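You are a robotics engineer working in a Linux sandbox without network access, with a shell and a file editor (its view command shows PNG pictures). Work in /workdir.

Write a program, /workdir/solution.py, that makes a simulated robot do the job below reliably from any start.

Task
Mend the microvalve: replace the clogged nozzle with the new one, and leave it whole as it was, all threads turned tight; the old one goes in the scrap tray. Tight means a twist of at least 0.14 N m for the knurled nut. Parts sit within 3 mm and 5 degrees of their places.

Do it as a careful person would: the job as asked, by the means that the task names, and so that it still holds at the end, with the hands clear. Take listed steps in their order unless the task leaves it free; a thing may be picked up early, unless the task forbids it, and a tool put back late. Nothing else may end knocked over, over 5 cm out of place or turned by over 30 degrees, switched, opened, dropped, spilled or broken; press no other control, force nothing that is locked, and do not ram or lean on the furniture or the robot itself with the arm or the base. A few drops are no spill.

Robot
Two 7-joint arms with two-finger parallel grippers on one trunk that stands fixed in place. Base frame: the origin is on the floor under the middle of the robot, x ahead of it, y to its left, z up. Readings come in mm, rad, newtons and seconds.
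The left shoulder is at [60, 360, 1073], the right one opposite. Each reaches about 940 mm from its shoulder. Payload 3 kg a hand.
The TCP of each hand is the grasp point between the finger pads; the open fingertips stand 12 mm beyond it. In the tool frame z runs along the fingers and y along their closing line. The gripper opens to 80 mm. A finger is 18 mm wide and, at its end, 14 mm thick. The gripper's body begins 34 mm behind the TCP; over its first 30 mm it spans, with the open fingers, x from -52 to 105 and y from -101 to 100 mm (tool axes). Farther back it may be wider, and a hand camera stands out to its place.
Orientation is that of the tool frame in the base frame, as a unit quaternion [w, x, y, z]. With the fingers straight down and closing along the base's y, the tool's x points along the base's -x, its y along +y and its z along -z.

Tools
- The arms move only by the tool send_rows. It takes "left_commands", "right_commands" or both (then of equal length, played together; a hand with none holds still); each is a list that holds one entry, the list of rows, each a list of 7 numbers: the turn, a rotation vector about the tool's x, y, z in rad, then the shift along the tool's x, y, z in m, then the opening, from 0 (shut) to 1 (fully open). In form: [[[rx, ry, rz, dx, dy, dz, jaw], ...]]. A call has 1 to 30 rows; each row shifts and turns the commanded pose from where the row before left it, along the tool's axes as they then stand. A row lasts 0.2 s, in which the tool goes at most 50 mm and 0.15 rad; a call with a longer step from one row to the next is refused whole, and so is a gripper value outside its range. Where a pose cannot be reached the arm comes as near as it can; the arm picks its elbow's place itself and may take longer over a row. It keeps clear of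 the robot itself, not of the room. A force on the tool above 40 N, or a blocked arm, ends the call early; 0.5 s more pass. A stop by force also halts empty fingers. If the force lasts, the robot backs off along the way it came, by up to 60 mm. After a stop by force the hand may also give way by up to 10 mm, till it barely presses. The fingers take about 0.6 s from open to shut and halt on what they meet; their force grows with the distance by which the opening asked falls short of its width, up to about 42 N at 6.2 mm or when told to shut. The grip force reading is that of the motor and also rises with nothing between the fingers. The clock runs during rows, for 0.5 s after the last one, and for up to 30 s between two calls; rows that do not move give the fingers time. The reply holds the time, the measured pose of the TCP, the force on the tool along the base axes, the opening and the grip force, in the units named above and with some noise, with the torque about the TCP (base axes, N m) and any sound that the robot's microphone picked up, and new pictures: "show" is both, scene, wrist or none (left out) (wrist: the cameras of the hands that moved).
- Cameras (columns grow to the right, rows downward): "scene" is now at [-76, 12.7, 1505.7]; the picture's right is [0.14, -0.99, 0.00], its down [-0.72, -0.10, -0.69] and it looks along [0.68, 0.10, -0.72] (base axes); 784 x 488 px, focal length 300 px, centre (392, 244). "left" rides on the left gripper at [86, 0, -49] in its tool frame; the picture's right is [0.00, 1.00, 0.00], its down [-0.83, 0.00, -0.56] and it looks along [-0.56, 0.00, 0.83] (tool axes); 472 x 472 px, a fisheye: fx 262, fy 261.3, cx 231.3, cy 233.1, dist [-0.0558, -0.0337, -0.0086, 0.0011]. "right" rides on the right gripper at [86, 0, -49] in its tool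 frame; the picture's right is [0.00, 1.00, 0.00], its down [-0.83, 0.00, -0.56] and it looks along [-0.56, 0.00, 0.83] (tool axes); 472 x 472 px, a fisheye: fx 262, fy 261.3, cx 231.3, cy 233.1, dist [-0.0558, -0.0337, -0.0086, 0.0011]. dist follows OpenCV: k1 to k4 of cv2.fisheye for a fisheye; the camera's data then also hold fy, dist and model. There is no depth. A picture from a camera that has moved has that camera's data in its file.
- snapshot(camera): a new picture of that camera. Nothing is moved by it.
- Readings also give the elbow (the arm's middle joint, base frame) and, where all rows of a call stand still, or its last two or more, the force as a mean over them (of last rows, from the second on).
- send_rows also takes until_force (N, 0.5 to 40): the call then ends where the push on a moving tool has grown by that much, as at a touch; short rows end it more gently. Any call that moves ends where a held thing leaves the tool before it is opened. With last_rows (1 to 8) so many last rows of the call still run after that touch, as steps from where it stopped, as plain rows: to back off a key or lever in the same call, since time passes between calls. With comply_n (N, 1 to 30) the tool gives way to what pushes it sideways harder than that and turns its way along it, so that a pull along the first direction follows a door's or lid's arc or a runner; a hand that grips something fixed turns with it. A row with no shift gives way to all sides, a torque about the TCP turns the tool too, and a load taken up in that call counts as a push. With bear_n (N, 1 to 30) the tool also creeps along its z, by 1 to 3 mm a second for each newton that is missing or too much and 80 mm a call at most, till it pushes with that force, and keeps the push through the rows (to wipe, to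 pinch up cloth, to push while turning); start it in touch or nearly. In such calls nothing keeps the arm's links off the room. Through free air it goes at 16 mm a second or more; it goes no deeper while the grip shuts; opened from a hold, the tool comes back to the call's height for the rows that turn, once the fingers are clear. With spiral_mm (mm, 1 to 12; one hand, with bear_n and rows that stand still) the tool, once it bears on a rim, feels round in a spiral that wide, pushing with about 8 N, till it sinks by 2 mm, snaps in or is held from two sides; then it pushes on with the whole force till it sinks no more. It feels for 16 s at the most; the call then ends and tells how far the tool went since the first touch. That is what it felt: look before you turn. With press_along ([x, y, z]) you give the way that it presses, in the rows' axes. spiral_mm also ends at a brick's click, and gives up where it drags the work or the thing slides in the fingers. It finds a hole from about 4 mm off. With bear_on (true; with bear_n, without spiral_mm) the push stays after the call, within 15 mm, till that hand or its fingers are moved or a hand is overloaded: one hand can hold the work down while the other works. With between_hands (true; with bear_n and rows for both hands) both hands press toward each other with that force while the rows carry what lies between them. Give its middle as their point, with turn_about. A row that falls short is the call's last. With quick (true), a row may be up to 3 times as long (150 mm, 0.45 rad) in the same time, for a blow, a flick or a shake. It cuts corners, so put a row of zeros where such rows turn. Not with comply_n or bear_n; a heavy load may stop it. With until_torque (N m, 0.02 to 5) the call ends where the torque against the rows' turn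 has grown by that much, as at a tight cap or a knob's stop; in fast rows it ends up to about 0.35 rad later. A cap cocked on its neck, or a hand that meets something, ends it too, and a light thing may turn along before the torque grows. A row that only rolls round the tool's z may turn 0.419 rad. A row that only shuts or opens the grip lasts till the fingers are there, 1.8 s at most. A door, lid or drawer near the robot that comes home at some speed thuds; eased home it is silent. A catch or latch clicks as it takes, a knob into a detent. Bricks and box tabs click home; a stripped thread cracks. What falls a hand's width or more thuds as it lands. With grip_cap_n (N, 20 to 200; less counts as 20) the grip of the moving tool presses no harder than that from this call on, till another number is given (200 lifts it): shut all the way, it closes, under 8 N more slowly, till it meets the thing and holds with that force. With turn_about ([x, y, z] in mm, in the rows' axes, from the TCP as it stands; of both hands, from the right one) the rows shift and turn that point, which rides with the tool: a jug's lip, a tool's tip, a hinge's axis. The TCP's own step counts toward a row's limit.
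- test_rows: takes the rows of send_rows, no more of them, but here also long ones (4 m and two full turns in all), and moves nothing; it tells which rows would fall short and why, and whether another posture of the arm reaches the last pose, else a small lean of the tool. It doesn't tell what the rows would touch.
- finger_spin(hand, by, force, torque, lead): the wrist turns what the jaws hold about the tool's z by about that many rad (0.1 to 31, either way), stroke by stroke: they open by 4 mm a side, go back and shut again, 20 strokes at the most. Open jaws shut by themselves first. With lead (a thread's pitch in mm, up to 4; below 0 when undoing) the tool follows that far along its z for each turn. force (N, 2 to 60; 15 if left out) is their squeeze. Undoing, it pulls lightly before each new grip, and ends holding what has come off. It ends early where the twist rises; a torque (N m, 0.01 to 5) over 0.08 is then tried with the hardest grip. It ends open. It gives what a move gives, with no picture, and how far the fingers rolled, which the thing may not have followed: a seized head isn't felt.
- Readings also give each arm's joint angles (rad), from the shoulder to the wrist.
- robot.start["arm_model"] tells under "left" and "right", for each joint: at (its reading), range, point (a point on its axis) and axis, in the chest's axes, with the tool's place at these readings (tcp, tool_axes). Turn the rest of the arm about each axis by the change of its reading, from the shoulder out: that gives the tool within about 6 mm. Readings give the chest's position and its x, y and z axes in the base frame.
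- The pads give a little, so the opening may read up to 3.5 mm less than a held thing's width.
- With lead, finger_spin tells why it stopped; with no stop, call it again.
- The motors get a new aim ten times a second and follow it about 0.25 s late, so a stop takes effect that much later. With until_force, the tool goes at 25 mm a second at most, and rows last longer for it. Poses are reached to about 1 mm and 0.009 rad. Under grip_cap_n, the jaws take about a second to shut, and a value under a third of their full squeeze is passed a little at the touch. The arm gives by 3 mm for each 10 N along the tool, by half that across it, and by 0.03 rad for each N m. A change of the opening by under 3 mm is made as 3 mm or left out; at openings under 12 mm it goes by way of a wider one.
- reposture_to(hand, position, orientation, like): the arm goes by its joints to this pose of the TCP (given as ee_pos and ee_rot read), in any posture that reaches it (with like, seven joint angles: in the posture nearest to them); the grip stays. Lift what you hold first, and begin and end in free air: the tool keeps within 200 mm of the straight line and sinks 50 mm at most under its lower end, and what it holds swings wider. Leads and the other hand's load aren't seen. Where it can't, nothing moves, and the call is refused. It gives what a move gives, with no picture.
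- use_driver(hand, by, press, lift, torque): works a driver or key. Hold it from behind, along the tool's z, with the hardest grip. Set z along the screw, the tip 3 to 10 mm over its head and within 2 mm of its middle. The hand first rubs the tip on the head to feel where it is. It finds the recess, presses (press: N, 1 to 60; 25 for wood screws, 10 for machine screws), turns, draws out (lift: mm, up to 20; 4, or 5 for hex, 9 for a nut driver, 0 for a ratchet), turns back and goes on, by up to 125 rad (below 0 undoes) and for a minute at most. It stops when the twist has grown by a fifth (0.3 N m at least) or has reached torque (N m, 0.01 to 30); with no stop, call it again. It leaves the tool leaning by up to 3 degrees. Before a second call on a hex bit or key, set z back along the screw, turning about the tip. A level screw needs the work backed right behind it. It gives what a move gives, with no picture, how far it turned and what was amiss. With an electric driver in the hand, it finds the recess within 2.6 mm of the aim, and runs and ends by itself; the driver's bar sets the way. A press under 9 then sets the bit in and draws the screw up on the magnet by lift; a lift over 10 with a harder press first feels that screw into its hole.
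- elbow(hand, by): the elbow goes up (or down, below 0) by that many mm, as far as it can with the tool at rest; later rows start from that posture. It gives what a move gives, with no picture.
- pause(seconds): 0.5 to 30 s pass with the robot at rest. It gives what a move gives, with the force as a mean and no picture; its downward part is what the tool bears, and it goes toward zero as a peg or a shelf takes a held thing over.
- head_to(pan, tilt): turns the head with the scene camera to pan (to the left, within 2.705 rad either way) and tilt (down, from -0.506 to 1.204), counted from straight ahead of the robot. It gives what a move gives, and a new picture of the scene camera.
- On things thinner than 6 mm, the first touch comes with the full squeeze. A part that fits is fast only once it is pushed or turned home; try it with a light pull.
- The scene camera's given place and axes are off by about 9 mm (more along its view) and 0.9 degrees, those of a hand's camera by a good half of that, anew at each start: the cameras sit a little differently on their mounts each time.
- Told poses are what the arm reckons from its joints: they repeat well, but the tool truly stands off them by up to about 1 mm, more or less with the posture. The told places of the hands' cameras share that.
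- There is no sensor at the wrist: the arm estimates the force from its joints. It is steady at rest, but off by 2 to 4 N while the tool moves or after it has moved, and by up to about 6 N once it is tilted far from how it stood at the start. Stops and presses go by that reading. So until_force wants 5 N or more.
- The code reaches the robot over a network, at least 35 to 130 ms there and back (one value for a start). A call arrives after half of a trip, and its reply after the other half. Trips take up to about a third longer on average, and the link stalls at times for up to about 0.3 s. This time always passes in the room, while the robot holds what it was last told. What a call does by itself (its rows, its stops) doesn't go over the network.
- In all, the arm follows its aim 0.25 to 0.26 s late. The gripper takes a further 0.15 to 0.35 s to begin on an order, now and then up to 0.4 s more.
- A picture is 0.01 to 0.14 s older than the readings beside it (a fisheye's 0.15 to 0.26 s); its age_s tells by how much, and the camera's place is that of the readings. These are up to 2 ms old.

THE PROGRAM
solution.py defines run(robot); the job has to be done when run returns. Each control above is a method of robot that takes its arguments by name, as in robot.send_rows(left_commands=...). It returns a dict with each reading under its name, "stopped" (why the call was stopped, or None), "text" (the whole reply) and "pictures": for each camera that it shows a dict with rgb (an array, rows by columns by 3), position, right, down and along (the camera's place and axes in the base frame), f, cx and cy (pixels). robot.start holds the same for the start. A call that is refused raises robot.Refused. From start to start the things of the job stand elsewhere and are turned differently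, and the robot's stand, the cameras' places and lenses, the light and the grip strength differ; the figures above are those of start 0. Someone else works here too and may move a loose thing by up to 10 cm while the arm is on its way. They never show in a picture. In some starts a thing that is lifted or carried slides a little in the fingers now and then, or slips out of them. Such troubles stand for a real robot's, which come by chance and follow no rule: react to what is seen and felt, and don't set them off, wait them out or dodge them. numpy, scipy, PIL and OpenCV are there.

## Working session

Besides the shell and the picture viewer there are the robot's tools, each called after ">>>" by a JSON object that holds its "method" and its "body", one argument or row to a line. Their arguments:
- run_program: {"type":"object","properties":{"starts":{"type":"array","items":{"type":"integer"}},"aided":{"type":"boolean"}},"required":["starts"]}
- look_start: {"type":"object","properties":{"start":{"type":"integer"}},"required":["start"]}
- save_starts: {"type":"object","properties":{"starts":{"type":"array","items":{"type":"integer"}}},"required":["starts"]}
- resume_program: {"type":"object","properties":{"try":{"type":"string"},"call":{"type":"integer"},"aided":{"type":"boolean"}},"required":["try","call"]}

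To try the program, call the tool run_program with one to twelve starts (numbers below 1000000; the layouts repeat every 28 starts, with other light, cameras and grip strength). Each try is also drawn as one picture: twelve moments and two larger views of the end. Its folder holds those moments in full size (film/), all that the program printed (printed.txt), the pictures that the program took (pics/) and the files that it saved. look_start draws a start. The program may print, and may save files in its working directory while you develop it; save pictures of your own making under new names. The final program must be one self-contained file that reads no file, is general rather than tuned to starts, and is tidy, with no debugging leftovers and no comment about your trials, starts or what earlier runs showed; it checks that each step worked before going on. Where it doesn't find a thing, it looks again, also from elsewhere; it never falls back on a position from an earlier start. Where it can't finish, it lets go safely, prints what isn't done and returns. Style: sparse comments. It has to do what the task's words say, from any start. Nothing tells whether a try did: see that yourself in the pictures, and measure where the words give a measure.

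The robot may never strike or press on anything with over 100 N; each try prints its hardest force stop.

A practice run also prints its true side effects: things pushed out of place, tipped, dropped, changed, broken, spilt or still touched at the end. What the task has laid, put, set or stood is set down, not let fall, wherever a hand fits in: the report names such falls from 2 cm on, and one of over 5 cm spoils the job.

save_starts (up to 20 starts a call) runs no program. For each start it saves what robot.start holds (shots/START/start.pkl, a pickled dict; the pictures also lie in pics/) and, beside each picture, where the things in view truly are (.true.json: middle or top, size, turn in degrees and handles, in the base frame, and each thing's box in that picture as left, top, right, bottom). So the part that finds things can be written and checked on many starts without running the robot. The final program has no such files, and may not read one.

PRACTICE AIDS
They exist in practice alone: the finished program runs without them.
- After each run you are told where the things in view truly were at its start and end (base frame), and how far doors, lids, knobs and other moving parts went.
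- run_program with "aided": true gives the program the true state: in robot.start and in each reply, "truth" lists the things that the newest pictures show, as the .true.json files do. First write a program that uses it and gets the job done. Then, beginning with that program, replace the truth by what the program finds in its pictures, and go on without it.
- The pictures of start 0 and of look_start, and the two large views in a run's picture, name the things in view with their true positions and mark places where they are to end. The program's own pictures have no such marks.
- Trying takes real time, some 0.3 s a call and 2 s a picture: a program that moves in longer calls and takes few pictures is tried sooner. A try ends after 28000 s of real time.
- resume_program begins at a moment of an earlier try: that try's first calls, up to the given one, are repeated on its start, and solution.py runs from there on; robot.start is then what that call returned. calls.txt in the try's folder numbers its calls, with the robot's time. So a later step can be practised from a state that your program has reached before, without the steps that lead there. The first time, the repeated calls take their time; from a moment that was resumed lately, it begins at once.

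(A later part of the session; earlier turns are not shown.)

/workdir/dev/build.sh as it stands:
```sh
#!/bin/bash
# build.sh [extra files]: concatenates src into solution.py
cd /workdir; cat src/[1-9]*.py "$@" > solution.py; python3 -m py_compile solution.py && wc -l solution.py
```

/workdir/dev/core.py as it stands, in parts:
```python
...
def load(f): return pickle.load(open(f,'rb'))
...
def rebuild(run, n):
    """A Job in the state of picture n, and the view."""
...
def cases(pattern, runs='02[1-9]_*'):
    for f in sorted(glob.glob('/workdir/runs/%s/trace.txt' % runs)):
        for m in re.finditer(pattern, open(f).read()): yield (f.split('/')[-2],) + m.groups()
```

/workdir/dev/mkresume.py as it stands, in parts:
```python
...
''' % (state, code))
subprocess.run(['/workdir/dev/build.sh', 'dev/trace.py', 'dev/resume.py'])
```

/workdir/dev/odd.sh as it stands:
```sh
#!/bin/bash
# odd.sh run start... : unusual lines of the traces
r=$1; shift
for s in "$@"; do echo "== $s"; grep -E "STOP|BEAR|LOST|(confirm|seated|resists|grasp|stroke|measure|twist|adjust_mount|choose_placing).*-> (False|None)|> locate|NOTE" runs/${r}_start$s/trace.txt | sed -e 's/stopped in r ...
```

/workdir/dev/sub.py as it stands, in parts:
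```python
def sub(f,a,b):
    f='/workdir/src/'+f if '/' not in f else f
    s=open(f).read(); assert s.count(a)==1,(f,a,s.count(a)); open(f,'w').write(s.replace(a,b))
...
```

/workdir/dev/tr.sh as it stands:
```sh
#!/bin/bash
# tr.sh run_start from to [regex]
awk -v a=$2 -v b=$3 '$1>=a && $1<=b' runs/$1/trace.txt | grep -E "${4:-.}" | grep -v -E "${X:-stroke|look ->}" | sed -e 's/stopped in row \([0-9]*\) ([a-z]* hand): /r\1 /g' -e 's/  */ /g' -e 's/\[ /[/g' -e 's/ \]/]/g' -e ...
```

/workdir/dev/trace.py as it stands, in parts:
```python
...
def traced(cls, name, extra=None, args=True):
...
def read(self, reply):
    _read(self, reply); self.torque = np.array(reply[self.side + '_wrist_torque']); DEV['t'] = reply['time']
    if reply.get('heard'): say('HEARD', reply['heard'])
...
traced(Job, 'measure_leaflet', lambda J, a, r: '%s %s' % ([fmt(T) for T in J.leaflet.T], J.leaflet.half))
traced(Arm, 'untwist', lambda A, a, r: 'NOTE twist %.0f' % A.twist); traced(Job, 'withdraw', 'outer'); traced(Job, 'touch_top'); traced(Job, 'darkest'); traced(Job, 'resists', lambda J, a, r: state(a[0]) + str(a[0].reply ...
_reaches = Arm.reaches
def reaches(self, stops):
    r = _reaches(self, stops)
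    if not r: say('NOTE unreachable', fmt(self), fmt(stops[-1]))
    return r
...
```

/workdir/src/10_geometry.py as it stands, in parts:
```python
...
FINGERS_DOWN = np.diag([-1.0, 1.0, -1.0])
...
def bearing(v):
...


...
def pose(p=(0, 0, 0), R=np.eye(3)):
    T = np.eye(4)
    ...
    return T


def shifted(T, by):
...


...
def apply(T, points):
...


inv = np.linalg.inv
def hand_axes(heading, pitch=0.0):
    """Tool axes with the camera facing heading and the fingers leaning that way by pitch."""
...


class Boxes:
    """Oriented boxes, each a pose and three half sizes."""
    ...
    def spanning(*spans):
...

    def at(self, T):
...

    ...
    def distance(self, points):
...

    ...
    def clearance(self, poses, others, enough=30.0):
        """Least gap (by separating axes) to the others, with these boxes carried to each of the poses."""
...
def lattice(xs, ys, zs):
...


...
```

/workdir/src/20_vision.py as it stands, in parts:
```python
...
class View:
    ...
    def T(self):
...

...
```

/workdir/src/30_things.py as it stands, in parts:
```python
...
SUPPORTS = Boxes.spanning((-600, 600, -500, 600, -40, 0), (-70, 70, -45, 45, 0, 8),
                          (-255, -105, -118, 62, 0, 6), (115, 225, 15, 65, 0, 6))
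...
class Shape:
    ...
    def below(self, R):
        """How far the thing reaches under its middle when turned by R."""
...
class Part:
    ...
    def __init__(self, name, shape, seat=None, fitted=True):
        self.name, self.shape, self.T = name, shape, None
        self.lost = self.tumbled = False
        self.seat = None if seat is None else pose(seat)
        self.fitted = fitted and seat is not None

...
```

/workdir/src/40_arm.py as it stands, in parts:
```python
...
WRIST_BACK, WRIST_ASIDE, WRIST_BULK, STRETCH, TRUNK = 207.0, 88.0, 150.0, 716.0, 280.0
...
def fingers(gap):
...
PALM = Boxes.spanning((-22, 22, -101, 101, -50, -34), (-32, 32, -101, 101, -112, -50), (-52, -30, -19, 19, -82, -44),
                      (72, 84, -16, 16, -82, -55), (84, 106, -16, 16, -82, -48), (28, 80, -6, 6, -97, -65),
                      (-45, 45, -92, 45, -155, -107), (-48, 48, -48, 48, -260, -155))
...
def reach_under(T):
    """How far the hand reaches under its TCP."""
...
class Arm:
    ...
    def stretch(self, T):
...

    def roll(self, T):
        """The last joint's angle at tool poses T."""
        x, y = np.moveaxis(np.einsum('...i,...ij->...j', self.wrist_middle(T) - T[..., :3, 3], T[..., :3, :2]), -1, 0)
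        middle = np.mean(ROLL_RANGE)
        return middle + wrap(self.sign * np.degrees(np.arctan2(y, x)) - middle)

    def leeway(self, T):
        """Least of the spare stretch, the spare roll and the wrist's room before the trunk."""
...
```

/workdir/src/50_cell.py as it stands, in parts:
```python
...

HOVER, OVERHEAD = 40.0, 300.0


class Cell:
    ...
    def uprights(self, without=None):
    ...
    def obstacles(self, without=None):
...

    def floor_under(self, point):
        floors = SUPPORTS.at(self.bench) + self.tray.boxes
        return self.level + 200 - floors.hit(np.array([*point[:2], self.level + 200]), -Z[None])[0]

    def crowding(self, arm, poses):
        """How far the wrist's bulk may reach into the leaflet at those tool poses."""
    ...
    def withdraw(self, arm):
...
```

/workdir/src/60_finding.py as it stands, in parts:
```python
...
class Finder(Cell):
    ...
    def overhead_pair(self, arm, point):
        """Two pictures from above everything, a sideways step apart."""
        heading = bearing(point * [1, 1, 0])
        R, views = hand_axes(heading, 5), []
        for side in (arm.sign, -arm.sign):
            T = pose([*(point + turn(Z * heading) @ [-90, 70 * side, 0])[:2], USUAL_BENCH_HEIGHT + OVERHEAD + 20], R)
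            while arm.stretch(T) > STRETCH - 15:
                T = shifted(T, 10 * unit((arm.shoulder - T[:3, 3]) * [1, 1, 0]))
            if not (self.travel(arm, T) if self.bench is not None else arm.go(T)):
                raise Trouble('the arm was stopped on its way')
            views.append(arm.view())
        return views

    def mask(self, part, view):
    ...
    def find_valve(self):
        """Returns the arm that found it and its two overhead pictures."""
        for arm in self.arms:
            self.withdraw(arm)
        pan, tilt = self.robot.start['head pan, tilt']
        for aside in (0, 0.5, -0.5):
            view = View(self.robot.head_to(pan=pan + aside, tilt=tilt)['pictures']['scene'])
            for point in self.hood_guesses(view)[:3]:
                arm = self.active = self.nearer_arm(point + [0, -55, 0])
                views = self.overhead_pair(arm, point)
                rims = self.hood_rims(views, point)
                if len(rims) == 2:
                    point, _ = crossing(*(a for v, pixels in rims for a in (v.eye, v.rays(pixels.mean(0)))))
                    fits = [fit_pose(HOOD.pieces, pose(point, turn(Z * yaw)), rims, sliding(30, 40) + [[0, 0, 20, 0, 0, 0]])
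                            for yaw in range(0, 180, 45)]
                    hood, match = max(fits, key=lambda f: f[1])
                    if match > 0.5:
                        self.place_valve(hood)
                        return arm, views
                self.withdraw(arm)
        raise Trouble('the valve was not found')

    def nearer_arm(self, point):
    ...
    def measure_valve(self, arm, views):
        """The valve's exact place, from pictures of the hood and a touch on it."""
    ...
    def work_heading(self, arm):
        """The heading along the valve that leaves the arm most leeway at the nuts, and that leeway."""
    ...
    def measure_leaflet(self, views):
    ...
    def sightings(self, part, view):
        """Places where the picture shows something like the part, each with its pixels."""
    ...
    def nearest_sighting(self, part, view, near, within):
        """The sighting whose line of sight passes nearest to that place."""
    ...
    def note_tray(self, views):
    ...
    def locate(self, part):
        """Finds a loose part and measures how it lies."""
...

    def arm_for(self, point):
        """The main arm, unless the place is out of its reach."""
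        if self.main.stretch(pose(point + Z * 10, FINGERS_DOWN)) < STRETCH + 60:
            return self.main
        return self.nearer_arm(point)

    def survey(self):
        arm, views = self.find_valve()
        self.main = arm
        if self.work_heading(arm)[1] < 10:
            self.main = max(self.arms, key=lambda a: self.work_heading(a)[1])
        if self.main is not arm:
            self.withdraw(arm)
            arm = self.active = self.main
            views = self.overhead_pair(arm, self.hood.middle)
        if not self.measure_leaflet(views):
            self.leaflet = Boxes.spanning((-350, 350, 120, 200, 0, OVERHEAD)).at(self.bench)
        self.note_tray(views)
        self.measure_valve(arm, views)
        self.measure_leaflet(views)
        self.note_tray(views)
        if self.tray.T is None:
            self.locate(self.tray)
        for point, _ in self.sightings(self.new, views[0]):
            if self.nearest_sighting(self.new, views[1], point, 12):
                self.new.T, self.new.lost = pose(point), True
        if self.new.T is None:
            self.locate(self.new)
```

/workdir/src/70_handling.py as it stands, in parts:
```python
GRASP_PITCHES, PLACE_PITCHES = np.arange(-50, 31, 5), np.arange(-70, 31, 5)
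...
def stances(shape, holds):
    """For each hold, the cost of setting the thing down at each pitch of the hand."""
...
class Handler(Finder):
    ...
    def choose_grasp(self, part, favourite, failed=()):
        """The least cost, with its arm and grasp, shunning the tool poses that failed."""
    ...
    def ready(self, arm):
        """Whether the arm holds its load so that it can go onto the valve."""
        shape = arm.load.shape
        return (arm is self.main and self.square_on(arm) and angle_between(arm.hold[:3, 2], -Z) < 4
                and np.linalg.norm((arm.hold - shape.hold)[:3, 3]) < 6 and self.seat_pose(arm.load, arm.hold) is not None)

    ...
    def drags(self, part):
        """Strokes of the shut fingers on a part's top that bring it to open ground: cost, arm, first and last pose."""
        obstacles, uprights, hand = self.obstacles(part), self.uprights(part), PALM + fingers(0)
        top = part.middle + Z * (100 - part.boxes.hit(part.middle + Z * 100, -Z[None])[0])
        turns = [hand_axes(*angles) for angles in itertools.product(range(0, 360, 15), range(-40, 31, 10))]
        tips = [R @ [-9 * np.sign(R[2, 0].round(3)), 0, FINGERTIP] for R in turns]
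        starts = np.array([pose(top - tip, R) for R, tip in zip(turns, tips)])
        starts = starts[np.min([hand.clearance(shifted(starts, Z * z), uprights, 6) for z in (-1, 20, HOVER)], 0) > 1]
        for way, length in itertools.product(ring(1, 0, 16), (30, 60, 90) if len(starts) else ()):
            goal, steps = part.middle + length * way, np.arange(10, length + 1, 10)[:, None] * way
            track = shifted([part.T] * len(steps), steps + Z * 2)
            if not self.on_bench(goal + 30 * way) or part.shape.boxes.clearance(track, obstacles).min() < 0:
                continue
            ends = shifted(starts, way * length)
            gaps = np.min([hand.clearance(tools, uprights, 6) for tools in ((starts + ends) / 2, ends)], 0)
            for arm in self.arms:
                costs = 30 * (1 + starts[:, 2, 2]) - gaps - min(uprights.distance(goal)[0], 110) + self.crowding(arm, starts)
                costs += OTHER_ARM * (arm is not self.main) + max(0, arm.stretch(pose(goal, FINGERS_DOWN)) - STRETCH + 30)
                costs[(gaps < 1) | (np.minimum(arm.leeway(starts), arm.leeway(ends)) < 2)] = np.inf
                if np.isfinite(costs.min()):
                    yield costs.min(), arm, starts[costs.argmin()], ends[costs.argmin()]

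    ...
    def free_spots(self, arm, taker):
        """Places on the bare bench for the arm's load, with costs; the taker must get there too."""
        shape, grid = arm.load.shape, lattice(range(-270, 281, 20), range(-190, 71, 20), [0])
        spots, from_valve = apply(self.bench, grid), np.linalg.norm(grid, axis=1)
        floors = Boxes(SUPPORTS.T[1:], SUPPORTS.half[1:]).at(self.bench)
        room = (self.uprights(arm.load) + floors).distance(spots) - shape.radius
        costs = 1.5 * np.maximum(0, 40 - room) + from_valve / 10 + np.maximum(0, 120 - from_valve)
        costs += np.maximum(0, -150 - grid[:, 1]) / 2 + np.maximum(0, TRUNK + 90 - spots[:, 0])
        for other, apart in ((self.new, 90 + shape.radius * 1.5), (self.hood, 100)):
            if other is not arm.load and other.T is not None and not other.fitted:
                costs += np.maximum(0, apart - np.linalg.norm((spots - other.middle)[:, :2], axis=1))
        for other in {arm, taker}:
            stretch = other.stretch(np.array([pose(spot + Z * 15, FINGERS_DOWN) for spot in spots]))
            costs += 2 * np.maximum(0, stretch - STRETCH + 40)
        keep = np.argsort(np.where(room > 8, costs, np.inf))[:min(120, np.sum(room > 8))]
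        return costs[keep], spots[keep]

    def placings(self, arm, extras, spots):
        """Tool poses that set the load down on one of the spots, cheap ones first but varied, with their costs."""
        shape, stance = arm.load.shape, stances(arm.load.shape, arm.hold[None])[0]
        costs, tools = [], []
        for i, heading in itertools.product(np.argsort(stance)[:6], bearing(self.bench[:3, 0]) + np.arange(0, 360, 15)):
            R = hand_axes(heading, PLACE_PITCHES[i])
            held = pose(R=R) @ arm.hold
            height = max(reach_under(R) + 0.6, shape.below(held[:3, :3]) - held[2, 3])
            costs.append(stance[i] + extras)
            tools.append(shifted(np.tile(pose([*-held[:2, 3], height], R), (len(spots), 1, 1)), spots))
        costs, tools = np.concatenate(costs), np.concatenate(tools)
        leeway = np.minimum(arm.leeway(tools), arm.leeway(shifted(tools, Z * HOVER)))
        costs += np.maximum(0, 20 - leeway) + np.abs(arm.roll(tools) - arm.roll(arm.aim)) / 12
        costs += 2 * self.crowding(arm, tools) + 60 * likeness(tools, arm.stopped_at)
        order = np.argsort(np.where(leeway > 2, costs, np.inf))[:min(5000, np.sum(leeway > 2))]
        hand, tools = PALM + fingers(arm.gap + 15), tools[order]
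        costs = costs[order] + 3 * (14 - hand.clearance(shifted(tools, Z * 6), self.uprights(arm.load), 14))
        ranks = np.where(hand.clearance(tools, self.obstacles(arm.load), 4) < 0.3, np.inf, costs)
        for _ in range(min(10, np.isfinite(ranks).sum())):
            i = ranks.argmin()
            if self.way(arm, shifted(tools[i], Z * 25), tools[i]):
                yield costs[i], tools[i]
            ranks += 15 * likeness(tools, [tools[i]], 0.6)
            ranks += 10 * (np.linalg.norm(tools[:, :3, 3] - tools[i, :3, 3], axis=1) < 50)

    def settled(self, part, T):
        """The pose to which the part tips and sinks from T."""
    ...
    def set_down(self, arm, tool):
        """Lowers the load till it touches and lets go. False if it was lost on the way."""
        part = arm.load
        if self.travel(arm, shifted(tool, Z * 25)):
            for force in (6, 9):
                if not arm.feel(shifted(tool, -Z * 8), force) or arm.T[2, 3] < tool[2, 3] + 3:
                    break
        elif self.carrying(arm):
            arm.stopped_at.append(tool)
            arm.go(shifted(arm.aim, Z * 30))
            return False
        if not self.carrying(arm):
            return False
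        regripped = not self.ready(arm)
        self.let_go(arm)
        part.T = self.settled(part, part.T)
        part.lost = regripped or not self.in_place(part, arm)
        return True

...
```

```bash
cd /workdir && t=$(grep "put_on new nozzle" runs/040_start338/trace.txt | head -1 | awk '{print $1}'); N=400 X="stroke" dev/tr.sh 040_start338 $t 2000 | awk '{k=$2 $3 $4 $5 $6 $7; if(k!=p) print; p=k}' | cut -c1-170 | head -90
```

```text
 390 confirm clogged nozzle v15 -> True <[99.4 -142.1 18.5] y-15 t0@-141> err[0.9 0.6 0.3] dyaw1 tt0
 390 in_tray -> True 
 390 > put_on new nozzle
 390 choose_grasp -> (125.9,L,<[-3.7 62.7 18.8] h87 p5> open33 grip17 hold[-8.7 -0. 9.8]) 
 399 confirm new nozzle v16 -> False <[-5.6 71.9 9.8] y-168 t90@102>
 405 feel <[-3.7 62.7 18.8] h87 p5> 7 -> False <[-3.9 62.4 18.9] h87 p5> j5 gap34.2 
 408 grasp grip17 -> True <[-4.1 62.5 18.8] h87 p5> j5 gap19.8 
 410 > put_aside L
 410 choose_grasp -> (102.9,L,<[110. -34.8 18.2] h-60 p15> open33 grip17 hold[6.5 -0. 6.9]) 
 410 choose_grasp -> (105.4,L,<[6.5 -96.1 14.1] h60 p-0> open31 grip17 hold[-7. -0. 4.3]) 
 410 choose_grasp -> (83.4,L,<[118.2 -27.8 18.8] h-165 p5> open31 grip12 hold[-7.7 0. 9.7]) 
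 410 choose_grasp -> (76.2,L,<[111. -27.2 16.5] h15 p15> open33 grip17 hold[3.7 0. 6.]) 
 410 choose_grasp -> (106.6,L,<[11.8 -96.8 14.1] h105 p-0> open31 grip17 hold[-7. -0. 4.3]) 
 410 choose_grasp -> (78.7,L,<[107.2 -29. 16.1] h105 p20> open33 grip17 hold[4. 0. 5.2]) 
 410 choose_grasp -> (105.4,L,<[6.5 -96.1 14.1] h60 p-0> open31 grip17 hold[-7. -0. 4.3]) 
 410 choose_grasp -> (83.4,L,<[118.2 -27.8 18.8] h-165 p5> open31 grip12 hold[-7.7 0. 9.7]) 
 410 choose_grasp -> (106.6,L,<[11.8 -96.8 14.1] h105 p-0> open31 grip17 hold[-7. -0. 4.3]) 
 410 choose_grasp -> (76.2,L,<[111. -27.2 16.5] h15 p15> open33 grip17 hold[3.7 0. 6.]) 
 410 > set_down L <[118.3 -25.2 18.8] h-150 p5>
 432 feel <[118.3 -25.2 10.8] h-150 p5> 6 -> True <[118.4 -25.2 18.2] h-150 p5> j37 gap19.8 r9 F 
 436 > locate new nozzle
 438 look -> v17 <[98.1 -36.1 68.4] h-150 p-0>
 443 look -> v18 <[127. -35.9 70.7] h-45 p-0>
 443 measure new nozzle (v17,v18) [117.4 -26.7 11.6] -> (0.8,<[111.9 -31. 9.8] y-48 t90@-138>) m0.81 err[2. 0.8 1.6] dyaw29 tt90
 443 choose_grasp -> (79.5,L,<[111.7 -26.2 16.1] h12 p20> open40 grip17 hold[4. 0. 5.2]) 
 448 confirm new nozzle v19 -> True <[110.7 -31.3 9.8] y-48 t90@-138> err[0.9 1.4 1.6] dyaw29 tt90
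 451 feel <[110.4 -26.5 16.1] h12 p20> 7 -> False <[110.4 -26.1 15.8] h12 p20> j15 gap39.6 
 454 grasp grip17 -> True <[110.4 -26.1 15.9] h12 p20> j15 gap20.1 
 456 > put_aside L
 456 choose_grasp -> (68.7,L,<[111.9 -29.5 16.5] h15 p15> open31 grip17 hold[3.7 0. 6.]) 
 456 choose_grasp -> (71.1,L,<[108.8 -25.7 16.1] h105 p20> open31 grip17 hold[6.4 0. 4.4]) 
 456 choose_grasp -> (78.7,L,<[104.2 -23.8 18.] h-45 p10> open38 grip12 hold[-6.9 0. 9.5]) 
 456 choose_grasp -> (75.8,L,<[8.8 -85.7 16.1] h105 p20> open31 grip17 hold[6.4 0. 4.4]) 
 456 choose_grasp -> (68.7,L,<[111.9 -29.5 16.5] h15 p15> open31 grip17 hold[3.7 0. 6.]) 
 456 choose_grasp -> (66.2,L,<[-11. -151.7 16.1] h-120 p20> open31 grip17 hold[4. -0. 5.2]) 
 456 choose_grasp -> (75.8,L,<[8.8 -85.7 16.1] h105 p20> open31 grip17 hold[6.4 0. 4.4]) 
 456 choose_grasp -> (83.4,L,<[118.2 -27.8 18.8] h-165 p5> open31 grip12 hold[-7.7 0. 9.7]) 
 456 choose_grasp -> (70.1,L,<[151. -68.3 16.5] h60 p15> open31 grip17 hold[3.7 0. 6.]) 
 456 choose_grasp -> (78.7,L,<[104.2 -23.8 18.] h-45 p10> open38 grip12 hold[-6.9 0. 9.5]) 
 456 > set_down L <[112.9 -29.2 17.8] h15 p10>
 470 feel <[112.9 -29.2 9.8] h15 p10> 6 -> True <[113.1 -29.3 18.1] h15 p10> j12 gap20.1 r8 F 
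 473 > locate new nozzle
 475 look -> v20 <[123.1 -26.8 68.3] h15 p0>
 480 look -> v21 <[112.3 -43.7 71.] h-90 p0>
 480 measure new nozzle (v20,v21) [112.3 -30.6 11.6] -> (0.8,<[110. -32.6 9.8] y-56 t90@-146>) m0.81 err[0.4 2. 1.6] dyaw-28 tt90
 480 choose_grasp -> (94.5,L,<[110.8 -29.8 17.4] h19 p15> open33 grip17 hold[3.9 0. 6.8]) 
 487 confirm new nozzle v22 -> True <[109.5 -32.8 9.8] y-57 t90@-147> err[-0. 2.3 1.6] dyaw-28 tt90
 490 feel <[110.3 -29.9 17.4] h18 p15> 7 -> False <[110.5 -30. 17.3] h18 p15> j10 gap34.2 
 493 grasp grip17 -> True <[110.4 -30. 17.3] h18 p15> j10 gap19.8 
 494 > put_aside L
 494 choose_grasp -> (78.7,L,<[104.2 -23.8 18.] h-45 p10> open38 grip12 hold[-6.9 0. 9.5]) 
 494 choose_grasp -> (77.8,L,<[10. -85.2 17.9] h-120 p-40> open33 grip17 hold[-8.6 -0. 3.3]) 
 494 choose_grasp -> (68.7,L,<[111.9 -29.5 16.5] h15 p15> open31 grip17 hold[3.7 0. 6.]) 
 494 choose_grasp -> (78.7,L,<[104.2 -23.8 18.] h-45 p10> open38 grip12 hold[-6.9 0. 9.5]) 
 494 choose_grasp -> (77.8,L,<[10. -85.2 17.9] h-120 p-40> open33 grip17 hold[-8.6 -0. 3.3]) 
 494 choose_grasp -> (68.7,L,<[111.9 -29.5 16.5] h15 p15> open31 grip17 hold[3.7 0. 6.]) 
 494 choose_grasp -> (83.4,L,<[118.2 -27.8 18.8] h-165 p5> open31 grip12 hold[-7.7 0. 9.7]) 
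 494 choose_grasp -> (66.2,L,<[-11. -151.7 16.1] h-120 p20> open31 grip17 hold[4. -0. 5.2]) 
 494 choose_grasp -> (77.8,L,<[10. -85.2 17.9] h-120 p-40> open33 grip17 hold[-8.6 -0. 3.3]) 
 494 choose_grasp -> (78.7,L,<[107.2 -29. 16.1] h105 p20> open33 grip17 hold[4. 0. 5.2]) 
 494 > set_down L <[113.2 -29.1 19.2] h15 p5>
 509 feel <[113.2 -29.1 11.2] h15 p5> 6 -> True <[113.4 -28.6 18.7] h15 p5> j9 gap18.6 r9 F 
 512 > locate new nozzle
 514 look -> v23 <[123.4 -26.6 68.1] h14 p0>
 518 look -> v24 <[115.9 -40.7 70.8] h-75 p-0>
 518 measure new nozzle (v23,v24) [112.7 -27.8 11.6] -> (0.8,<[110.3 -28.1 9.8] y-79 t90@-169>) m0.81 err[0.8 2. 1.6] dyaw30 tt90
 518 choose_grasp -> (64.5,L,<[112.3 -27.7 16.1] h11 p20> open31 grip17 hold[4. -0. 5.2]) 
 524 confirm new nozzle v25 -> True <[109.3 -28.4 9.8] y-77 t90@-167> err[-0.1 2.5 1.6] dyaw-29 tt90
 528 feel <[111.2 -27.9 16.1] h13 p20> 7 -> False <[111. -27.7 15.8] h13 p20> j9 gap32.4 
 531 grasp grip17 -> True <[111.1 -27.7 15.8] h13 p20> j9 gap18.3 
 532 > put_aside L
 532 choose_grasp -> (68.7,L,<[111.9 -29.5 16.5] h15 p15> open31 grip17 hold[3.7 0. 6.]) 
 532 choose_grasp -> (71.2,L,<[108.8 -25.7 16.1] h105 p20> open31 grip17 hold[6.4 0. 4.4]) 
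 532 choose_grasp -> (77.8,L,<[104.2 -23.8 17.1] h-45 p10> open38 grip12 hold[-7.1 0. 8.7]) 
 532 choose_grasp -> (75.9,L,<[8.8 -85.7 16.1] h105 p20> open31 grip17 hold[6.4 0. 4.4]) 
 532 choose_grasp -> (68.7,L,<[111.9 -29.5 16.5] h15 p15> open31 grip17 hold[3.7 0. 6.]) 
 532 choose_grasp -> (66.2,L,<[-11. -151.7 16.1] h-120 p20> open31 grip17 hold[4. -0. 5.2]) 
 532 choose_grasp -> (75.9,L,<[8.8 -85.7 16.1] h105 p20> open31 grip17 hold[6.4 0. 4.4]) 
 532 choose_grasp -> (83.4,L,<[118.2 -27.8 18.8] h-165 p5> open31 grip12 hold[-7.7 0. 9.7]) 
 532 choose_grasp -> (70.1,L,<[151. -68.3 16.5] h60 p15> open31 grip17 hold[3.7 0. 6.]) 
 532 choose_grasp -> (77.8,L,<[104.2 -23.8 17.1] h-45 p10> open38 grip12 hold[-7.1 0. 8.7]) 
 532 > set_down L <[112.8 -29.2 17.7] h15 p10>
 546 feel <[112.8 -29.2 9.7] h15 p10> 6 -> True <[113.5 -29.1 17.6] h15 p10> j7 gap18.3 r9 F 
 549 > locate new nozzle
 552 look -> v26 <[123.4 -26.7 68.3] h15 p-0>
 556 look -> v27 <[105.7 -17.9 70.5] h120 p-0>
 556 measure new nozzle (v26,v27) [112.4 -28.9 11.6] -> (1.0,<[110.1 -29.6 8.5] y15 t90@-165>) m0.98 err[1.6 1.1 0.3] dyaw0 tt90
 556 choose_grasp -> (72.3,L,<[112. -29.1 15.5] h15 p15> open34 grip17 hold[3.8 0. 6.3]) 
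 564 confirm new nozzle v28 -> True <[110.7 -29.7 8.5] y15 t90@-165> err[2. 0.6 0.3] dyaw1 tt90
 570 feel <[112.6 -29.1 15.5] h15 p15> 7 -> False <[113. -29.3 15.2] h16 p15> j10 gap32.4 
```

```bash
cd /workdir && N=16 W=140 dev/odd.sh 040 334 336 337 340 348 350 353 354 356 357 358 | grep -v "NOTE twist [01]$\|> locate new nozzle"
```

```text
== 334
== 336
== 337
 395 NOTE unreachable R <[ -31. -153.9 26.4] h-105 p-60>
 395 NOTE unreachable R <[ -31. -153.9 26.4] h-105 p-60>
 395 NOTE unreachable R <[ -31. -153.9 26.4] h-105 p-60>
 648 confirm nut v26 -> False <[210.4 -49.5 7. ] y-120 t0@-83> err[-52.2 81.5 -0.3] dyaw-14 truetilt0
 648 > locate nut
== 340
== 348
== 350
== 353
 317 STOP <[270.3 49.8 40.5] h45 p-0> j30 gap0.0 f[-0.1 -0.6 1.4] r15 the held thing left 
 318 > locate nut
 345 STOP <[ 70.7 -43.8 135.8] h-8 p-0> j49 gap0.0 f[-0.6 -0.2 0.4] r4 the held thing left 
 346 > locate heater plate
 415 BEAR <[-63.3 -60.4 22.7] h90 p10> j92 gap0.0 f[-5.1 -0.9 5. ] ["left joints allow a turn about the tool's z of: [5.585, -0.175]"]
 417 > locate heater plate
 466 > locate heater plate
== 354
 329 STOP <[-89.1 -81.5 136.1] h-7 p0> j34 gap0.0 f[ 0.8 0.6 -0.8] r5 the held thing left 
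 330 > locate heater plate
 423 > locate heater plate
 637 STOP <[-64.6 -75.7 131.1] h-14 p0> j28 gap0.0 f[ 1. -0.6 -0.2] r7 the held thing left thud
 638 > locate nut
 828 confirm hood v33 -> False <[ -9.4 -151.1 23. ] y-15 t0@-120> err[15.3 11.4 -1. ] dyaw-21 truetilt0
 828 > locate hood
== 356
 507 STOP <[-98.4 -87. 128.5] h-164 p0> j36 gap0.0 f[-0.5 0.3 0.4] r7 the held thing left thud
 508 > locate heater plate
 580 BEAR <[ 30. -0.4 105.8] h177 p-0> j29 gap19.9 f[-1.8 0.6 1.3] r3 it sank and bears a 'the right tool went since the first touch: [0.1, 
 737 confirm nut v32 -> False <[ 29.7 -130. 7. ] y-120 t0@-150> err[ 52.6 -23.1 -0.2] dyaw25 truetilt0
 737 > locate nut
 777 BEAR <[-30.8 -0.7 106.1] h-180 p1> j23 gap19.9 f[-0.5 1. -1.5] r3 it sank and bears a 'the right tool went since the first touch: [-0.1
== 357
 416 > locate clogged nozzle
 482 > locate clogged nozzle
== 358
```

```bash
cd /workdir && cat > /tmp/t.py <<'EOF'
exec(open('/workdir/dev/core.py').read())
Arm.reaches=lambda s,st: True
J,A,v=rebuild('040_start338',25); part=J.new; B=inv(J.bench)
for p in J.parts: print(p.name,(B@p.T)[:3,3])
print('leaflet',(B@J.leaflet.T[0]),J.leaflet.half, 'shoulder',apply(B,A.shoulder))
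c,a,g=J.choose_grasp(part,A); print(c,g.hold[:3,3])
A.load,A.hold,A.grip,A.gap=part,g.hold,g.grip,18.3; A.T=A.aim=shifted(g.tool,Z*24); A.opening=0
st=stances(part.shape,A.hold[None])[0]; print(dict(zip(PLACE_PITCHES.tolist(),st.round().tolist())))
ex,spots=J.free_spots(A,A); print(len(spots),[ (tuple(apply(B,s)[:2].round().tolist()),round(e)) for s,e in zip(spots[::6],ex[::6])])
arm=A; shape=part.shape
for i in np.argsort(st)[:6]:
    tools=[]
    for heading in bearing(J.bench[:3, 0]) + np.arange(0, 360, 15):
        R = hand_axes(heading, PLACE_PITCHES[i]); held = pose(R=R) @ arm.hold
        height = max(reach_under(R) + 0.6, shape.below(held[:3, :3]) - held[2, 3])
        tools.append(shifted(np.tile(pose([*-held[:2, 3], height], R), (len(spots), 1, 1)), spots))
    tools=np.concatenate(tools); lee=np.minimum(arm.leeway(tools), arm.leeway(shifted(tools, Z * HOVER)))
    cl=(PALM+fingers(33)).clearance(tools,J.obstacles(part),4)
    ok=(lee>2)&(cl>=.3); print(PLACE_PITCHES[i],'lee',(lee>2).sum(),'clear',(cl>=.3).sum(),'both',ok.sum(), J.crowding(arm,tools[ok]).round()[:20])
EOF
python3 /tmp/t.py
```

```text
hood [ -49.75 -189.61   23.  ]
nut [ -49.33 -108.51    7.  ]
nut [-151.01 -169.22    7.  ]
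heater plate [-229.42 -169.24    4.5 ]
clogged nozzle [  99.44 -142.11   18.5 ]
new nozzle [110.3  -28.08   9.8 ]
scrap tray [  98.22 -142.34   11.  ]
leaflet [[  1.     0.03   0.02  91.06]
 [ -0.03   0.87   0.5  207.85]
 [  0.    -0.5    0.87 123.67]
 [  0.     0.     0.     1.  ]] [[265.94  30.   160.  ]] shoulder [-622.72 -174.21  353.1 ]
64.46315462695348 [ 4.03 -0.    5.23]
{-70: 193.0, -65: 142.0, -60: 90.0, -55: 38.0, -50: 27.0, -45: 179.0, -40: 181.0, -35: 183.0, -30: 186.0, -25: 188.0, -20: 190.0, -15: 192.0, -10: 195.0, -5: 197.0, 0: 199.0, 5: 92.0, 10: 90.0, 15: 87.0, 20: 85.0, 25: 90.0, 30: 95.0}
71 [((110.0, -30.0), 44), ((-10.0, -130.0), 75), ((150.0, -30.0), 103), ((170.0, -30.0), 143), ((190.0, -110.0), 178), ((210.0, -110.0), 195), ((210.0, -170.0), 212), ((230.0, -70.0), 236), ((250.0, -130.0), 270), ((250.0, -190.0), 291), ((270.0, -70.0), 319), ((270.0, -10.0), 344)]
-50 lee 444 clear 770 both 30 [5. 0. 0. 0. 0. 0. 0. 0. 0. 0. 0. 0. 0. 0. 0. 0. 0. 0. 0. 0.]
-55 lee 441 clear 0 both 0 []
20 lee 434 clear 1271 both 144 [0. 0. 0. 0. 0. 0. 0. 0. 0. 0. 0. 0. 0. 0. 0. 0. 0. 0. 0. 0.]
15 lee 394 clear 1318 both 139 [0. 0. 0. 0. 0. 0. 0. 0. 0. 0. 0. 0. 0. 0. 0. 0. 0. 0. 0. 0.]
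10 lee 368 clear 1378 both 150 [0. 0. 0. 0. 0. 0. 0. 0. 0. 0. 0. 0. 0. 0. 0. 0. 0. 0. 0. 0.]
25 lee 465 clear 1085 both 75 [0. 0. 0. 0. 0. 0. 0. 0. 0. 0. 0. 0. 0. 0. 0. 0. 0. 0. 0. 0.]
```

```bash
cd /workdir && cat >> /tmp/t.py <<'EOF'
_st=stances
for k in (1,3):
    stances=lambda s,h: _st(s,h)*k
    L=list(J.placings(A,ex,spots)); stances=_st
    for c,t in L:
        part.T=J.settled(part,t@A.hold); f=J.choose_grasp(part,A)
        print(k,round(c),(B@t)[:3,3].round(),bearing(-(B@t)[:3,0]).round(),np.degrees(np.arcsin(-t[2,0])).round(),'further',round(min(f[0],999)),f[1] and f[1].side)
EOF
python3 /tmp/t.py | tail -20; grep -E "set_down|> put_aside" runs/040_start338/trace.txt | head -12; grep -E "calibrate|find_valve" runs/040_start338/trace.txt | head
```

```text
1 148 [113. -29.  18.] 15.0 10.0 further 69 left
1 152 [109. -28.  17.] 105.0 15.0 further 71 left
1 154 [112. -33.  18.] -60.0 10.0 further 79 left
1 164 [  9. -87.  18.] 105.0 10.0 further 76 left
1 148 [113. -29.  18.] 15.0 10.0 further 69 left
1 201 [ -11. -152.   17.] -120.0 15.0 further 66 left
1 164 [  9. -87.  18.] 105.0 10.0 further 76 left
1 166 [107. -31.  18.] -165.0 10.0 further 83 left
1 214 [152. -67.  18.] 60.0 10.0 further 70 left
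1 154 [112. -33.  18.] -60.0 10.0 further 79 left
3 280 [187. -64.  17.] 120.0 -50.0 further 43 left
3 284 [ 168. -196.   17.] -105.0 -50.0 further 37 left
3 280 [187. -64.  17.] 120.0 -50.0 further 43 left
3 284 [ 168. -196.   17.] -105.0 -50.0 further 37 left
3 320 [132. -29.  16.] 15.0 20.0 further 65 left
3 280 [187. -64.  17.] 120.0 -50.0 further 43 left
3 284 [ 168. -196.   17.] -105.0 -50.0 further 37 left
3 327 [109. -28.  17.] 105.0 15.0 further 71 left
3 341 [ 224. -153.   17.] -150.0 -50.0 further 57 left
3 333 [112. -33.  18.] -60.0 10.0 further 79 left
   84  > put_aside L
   84   > set_down L <[ -50.4 -189.9   34.2] h-15 p-0>
  207  > put_aside L
  207   > set_down L <[ -50.  -110.    15.5] h60 p-0>
  335  > put_aside L
  335   > set_down L <[-150.  -170.    15.5] h15 p-0>
  357  > put_aside L
  357   > set_down L <[-230.3 -169.9   14. ] h-15 p-0>
  382   > set_down L <[  98.9 -142.5   19.1] h15 p-0>
  410   > put_aside L
  410    > set_down L <[118.3 -25.2  18.8] h-150 p5>
  456   > put_aside L
   15  find_valve -> (L,(v1,v2)) [623.7  42.  718.7] err[-0.3 -3.  -1.3] dyaw1 truetilt0
   15  > calibrate L (v1,v2)
```

```bash
cd /workdir && cat > /tmp/t.py <<'EOF'
exec(open('/workdir/dev/core.py').read())
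from collections import defaultdict
used=defaultdict(str); ex={}
for run,side,n in cases(r'(?s)> take_off hood.*?> put_aside (.).*?confirm hood v(\d+)','0[234][0-9]_*'):
    L=int(run.split('start')[1])%28
    if int(run[:3])>=24: used[L]+=side; ex[L]=(run,int(n))
grid=lattice(range(-270, 281, 20), range(-190, 71, 20), [0])
for L in sorted(ex):
    J,A,v=rebuild(*ex[L]); J.hood.T=J.bench@J.hood.seat
    spots=apply(J.bench,grid); floors=Boxes(SUPPORTS.T[1:], SUPPORTS.half[1:]).at(J.bench)
    free=spots[((floors+J.tray.boxes+J.leaflet).distance(spots)>30)&(spots[:,0]>TRUNK+70)]
    out=[]
    for a in J.arms:
        s=a.stretch(np.array([pose(p+Z*15,FINGERS_DOWN) for p in free])); out.append('%s lee%3.0f spots%3d'%(a.side[0],J.work_heading(a)[1],(s<STRETCH-30).sum()))
    print(L,J.bench[:2,3].round(),round(bearing(J.bench[:3,0])),*out,used[L])
EOF
python3 /tmp/t.py
```

```text
0 [625. 185.] -45 l lee 85 spots 72 r lee 17 spots 88 LLL
1 [659.   9.] -45 l lee 72 spots 63 r lee 42 spots103 RRRR
2 [625.  46.] -45 l lee 73 spots 51 r lee 46 spots102 RRRRRL
3 [660. 150.] -45 l lee 82 spots 62 r lee 12 spots 86 LLLL
4 [624.  45.] -45 l lee 73 spots 79 r lee 46 spots 99 RRRRR
5 [ 473. -310.] -90 l lee-10 spots 10 r lee 61 spots 37 RRRR
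6 [660.  81.] -45 l lee 77 spots 65 r lee 47 spots100 LLLL
7 [659.   9.] -45 l lee 72 spots 75 r lee 42 spots112 RRR
8 [523. 139.] -90 l lee 80 spots 95 r lee 81 spots 87 LLLL
9 [660.  10.] -45 l lee 72 spots 69 r lee 42 spots 99 RRR
10 [661.  80.] -45 l lee 77 spots 67 r lee 47 spots 94 LLLL
11 [660.  80.] -45 l lee 77 spots 60 r lee 47 spots100 LLL
12 [624. 186.] -45 l lee 85 spots 74 r lee 17 spots 86 LLLLLL
13 [659.  10.] -45 l lee 72 spots 51 r lee 42 spots106 RRRR
14 [695. 114.] -45 l lee 81 spots 64 r lee  5 spots 87 LLL
15 [660.   9.] -45 l lee 72 spots 71 r lee 42 spots106 RRR
16 [589.  79.] -45 l lee 74 spots 47 r lee 50 spots 94 LL
17 [473.  90.] -90 l lee 64 spots 27 r lee 64 spots 27 LLLLL
18 [660.  80.] -45 l lee 77 spots 78 r lee 47 spots108 LLLL
19 [659.  10.] -45 l lee 72 spots 71 r lee 42 spots103 RRRR
20 [524.  41.] -90 l lee 81 spots 88 r lee 81 spots 89 LRRR
21 [766.  44.] -45 l lee  1 spots 62 r lee-19 spots 97 LLLLLLLLL
22 [523.  40.] -90 l lee 81 spots 86 r lee 81 spots 89 RRRRRRRRR
23 [625.  45.] -45 l lee 73 spots 42 r lee 46 spots107 RRLR
24 [523.  39.] -90 l lee 81 spots 91 r lee 81 spots 94 RRRRR
25 [588.  80.] -45 l lee 74 spots 66 r lee 50 spots 94 LLLL
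26 [694.  45.] -45 l lee 66 spots 29 r lee 43 spots 97 RRRRR
27 [660.  80.] -45 l lee 77 spots 75 r lee 47 spots101 LLL
```

```bash
cd /workdir && cat > /tmp/e.py <<'EOF'
exec(open('dev/sub.py').read())
sub('src/40_arm.py', """    def roll(self, T):""", """    def stretch_to(self, points):
        \"\"\"The stretch with the fingers pointing down at those points.\"\"\"
        return self.stretch(shifted(np.tile(pose(R=FINGERS_DOWN), (*np.shape(points)[:-1], 1, 1)), points))

    def roll(self, T):""")
sub('src/50_cell.py', """HOVER, OVERHEAD = 40.0, 300.0
""", """HOVER, OVERHEAD = 40.0, 300.0
PARKING = lattice(range(-270, 281, 20), range(-190, 71, 20), [0])
""")
sub('src/50_cell.py', """    def floor_under(self, point):""", """    def room(self, spots, without=None):
        \"\"\"How far the bench is bare around the spots.\"\"\"
        return (self.uprights(without) + Boxes(SUPPORTS.T[1:], SUPPORTS.half[1:]).at(self.bench)).distance(spots)

    def floor_under(self, point):""")
sub('src/70_handling.py', """        shape, grid = arm.load.shape, lattice(range(-270, 281, 20), range(-190, 71, 20), [0])
        spots, from_valve = apply(self.bench, grid), np.linalg.norm(grid, axis=1)
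        floors = Boxes(SUPPORTS.T[1:], SUPPORTS.half[1:]).at(self.bench)
        room = (self.uprights(arm.load) + floors).distance(spots) - shape.radius
""", """        shape, spots, from_valve = arm.load.shape, apply(self.bench, PARKING), np.linalg.norm(PARKING, axis=1)
        room = self.room(spots, arm.load) - shape.radius
""")
sub('src/70_handling.py', "-150 - grid[:, 1]", "-150 - PARKING[:, 1]")
sub('src/70_handling.py', """            stretch = other.stretch(np.array([pose(spot + Z * 15, FINGERS_DOWN) for spot in spots]))
            costs += 2 * np.maximum(0, stretch - STRETCH + 40)
""", """            costs += 2 * np.maximum(0, other.stretch_to(spots + Z * 15) - STRETCH + 40)
""")
sub('src/70_handling.py', "arm.stretch(pose(goal, FINGERS_DOWN))", "arm.stretch_to(goal)")
sub('src/70_handling.py', "        shape, stance = arm.load.shape, stances(arm.load.shape, arm.hold[None])[0]\n",
    "        shape = arm.load.shape\n        stance = stances(shape, arm.hold[None])[0] * (1 + arm.load.regrips)\n")
sub('src/70_handling.py', """        regripped = not self.ready(arm)
""", """        regripped = not self.ready(arm)
        part.regrips += regripped
""")
sub('src/30_things.py', "        self.lost = self.tumbled = False\n", "        self.lost, self.tumbled, self.regrips = False, False, 0\n")
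s=open('src/60_finding.py').read()
a=s.index("    def arm_for(self, point):")
s=s[:a]+'''    def arm_for(self, point):
        """The main arm, unless the place is out of its reach."""
        return self.main if self.main.stretch_to(point + Z * 10) < STRETCH + 60 else self.nearer_arm(point)

    def note_new_nozzle(self, views):
        self.new.T = None
        for point, _ in self.sightings(self.new, views[0]):
            if self.nearest_sighting(self.new, views[1], point, 12):
                self.new.T, self.new.lost = pose(point), True

    def merit(self, arm):
        """How well an arm is placed for the job: by its leeway at the nuts, and by what else it reaches."""
        spots = apply(self.bench, PARKING)
        free = (self.room(spots) > 30) & (spots[:, 0] > TRUNK + 70) & (arm.stretch_to(spots + Z * 15) < STRETCH - 30)
        has_nozzle = self.new.T is not None and arm.stretch_to(self.new.middle) < STRETCH - 10
        return 10 * min(self.work_heading(arm)[1], 25) + free.sum() + 40 * has_nozzle + 8 * (arm is self.active)

    def survey(self):
        views = self.find_valve()
        if not self.measure_leaflet(views):
            self.leaflet = Boxes.spanning((-350, 350, 120, 200, 0, OVERHEAD)).at(self.bench)
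        self.note_tray(views)
        self.note_new_nozzle(views)
        self.main = max(self.arms, key=self.merit)
        if self.main is not self.active:
            self.withdraw(self.active)
            self.active = self.main
            views = self.overhead_pair(self.main, self.hood.middle)
        self.measure_valve(self.main, views)
        self.measure_leaflet(views)
        self.note_tray(views)
        if self.tray.T is None:
            self.locate(self.tray)
        self.note_new_nozzle(views)
        if self.new.T is None:
            self.locate(self.new)
'''
s=s.replace('''"""Returns the arm that found it and its two overhead pictures."""''','''"""Returns two overhead pictures of it."""''').replace("                        return arm, views\n","                        return views\n")
open('src/60_finding.py','w').write(s)
sub('dev/trace.py', "traced(Job, 'darkest');", "traced(Job, 'darkest'); traced(Job, 'merit');")
EOF
python3 /tmp/e.py; cat > /tmp/t.py <<'EOF'
exec(open('/workdir/dev/core.py').read())
ex={}
for run,side,n in cases(r'(?s)> take_off hood.*?> put_aside (.).*?confirm hood v(\d+)','0[234][0-9]_*'):
    if int(run[:3])>=24: ex[int(run.split('start')[1])%28]=(run,int(n),side)
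for L in sorted(ex):
    J,A,v=rebuild(*ex[L][:2]); J.hood.T=J.bench@J.hood.seat; J.active=None
    print('L%d'%L,ex[L][2],[round(J.merit(a)) for a in J.arms],end='; ')
EOF
python3 /tmp/t.py; dev/build.sh dev/trace.py
```

```text
L0 L [361, 255]; L1 R [347, 387]; L2 L [341, 392]; L3 L [352, 245]; L4 R [368, 388]; L5 R [-91, 327]; L6 L [315, 384]; L7 R [325, 362]; L8 L [379, 371]; L9 R [359, 389]; L10 L [357, 344]; L11 L [350, 390]; L12 L [364, 254]; L13 R [301, 391]; L14 L [354, 142]; L15 R [349, 384]; L16 L [337, 344]; L17 L [310, 310]; L18 L [368, 358]; L19 R [361, 353]; L20 R [377, 378]; L21 L [114, -51]; L22 R [376, 379]; L23 R [292, 357]; L24 R [381, 384]; L25 L [347, 375]; L26 R [319, 387]; L27 L [325, 351]; 1928 solution.py
```

```bash
cd /workdir && sed -i 's/40 \* has_nozzle/30 * has_nozzle/' src/60_finding.py && dev/build.sh dev/trace.py
```

```text
1928 solution.py
```

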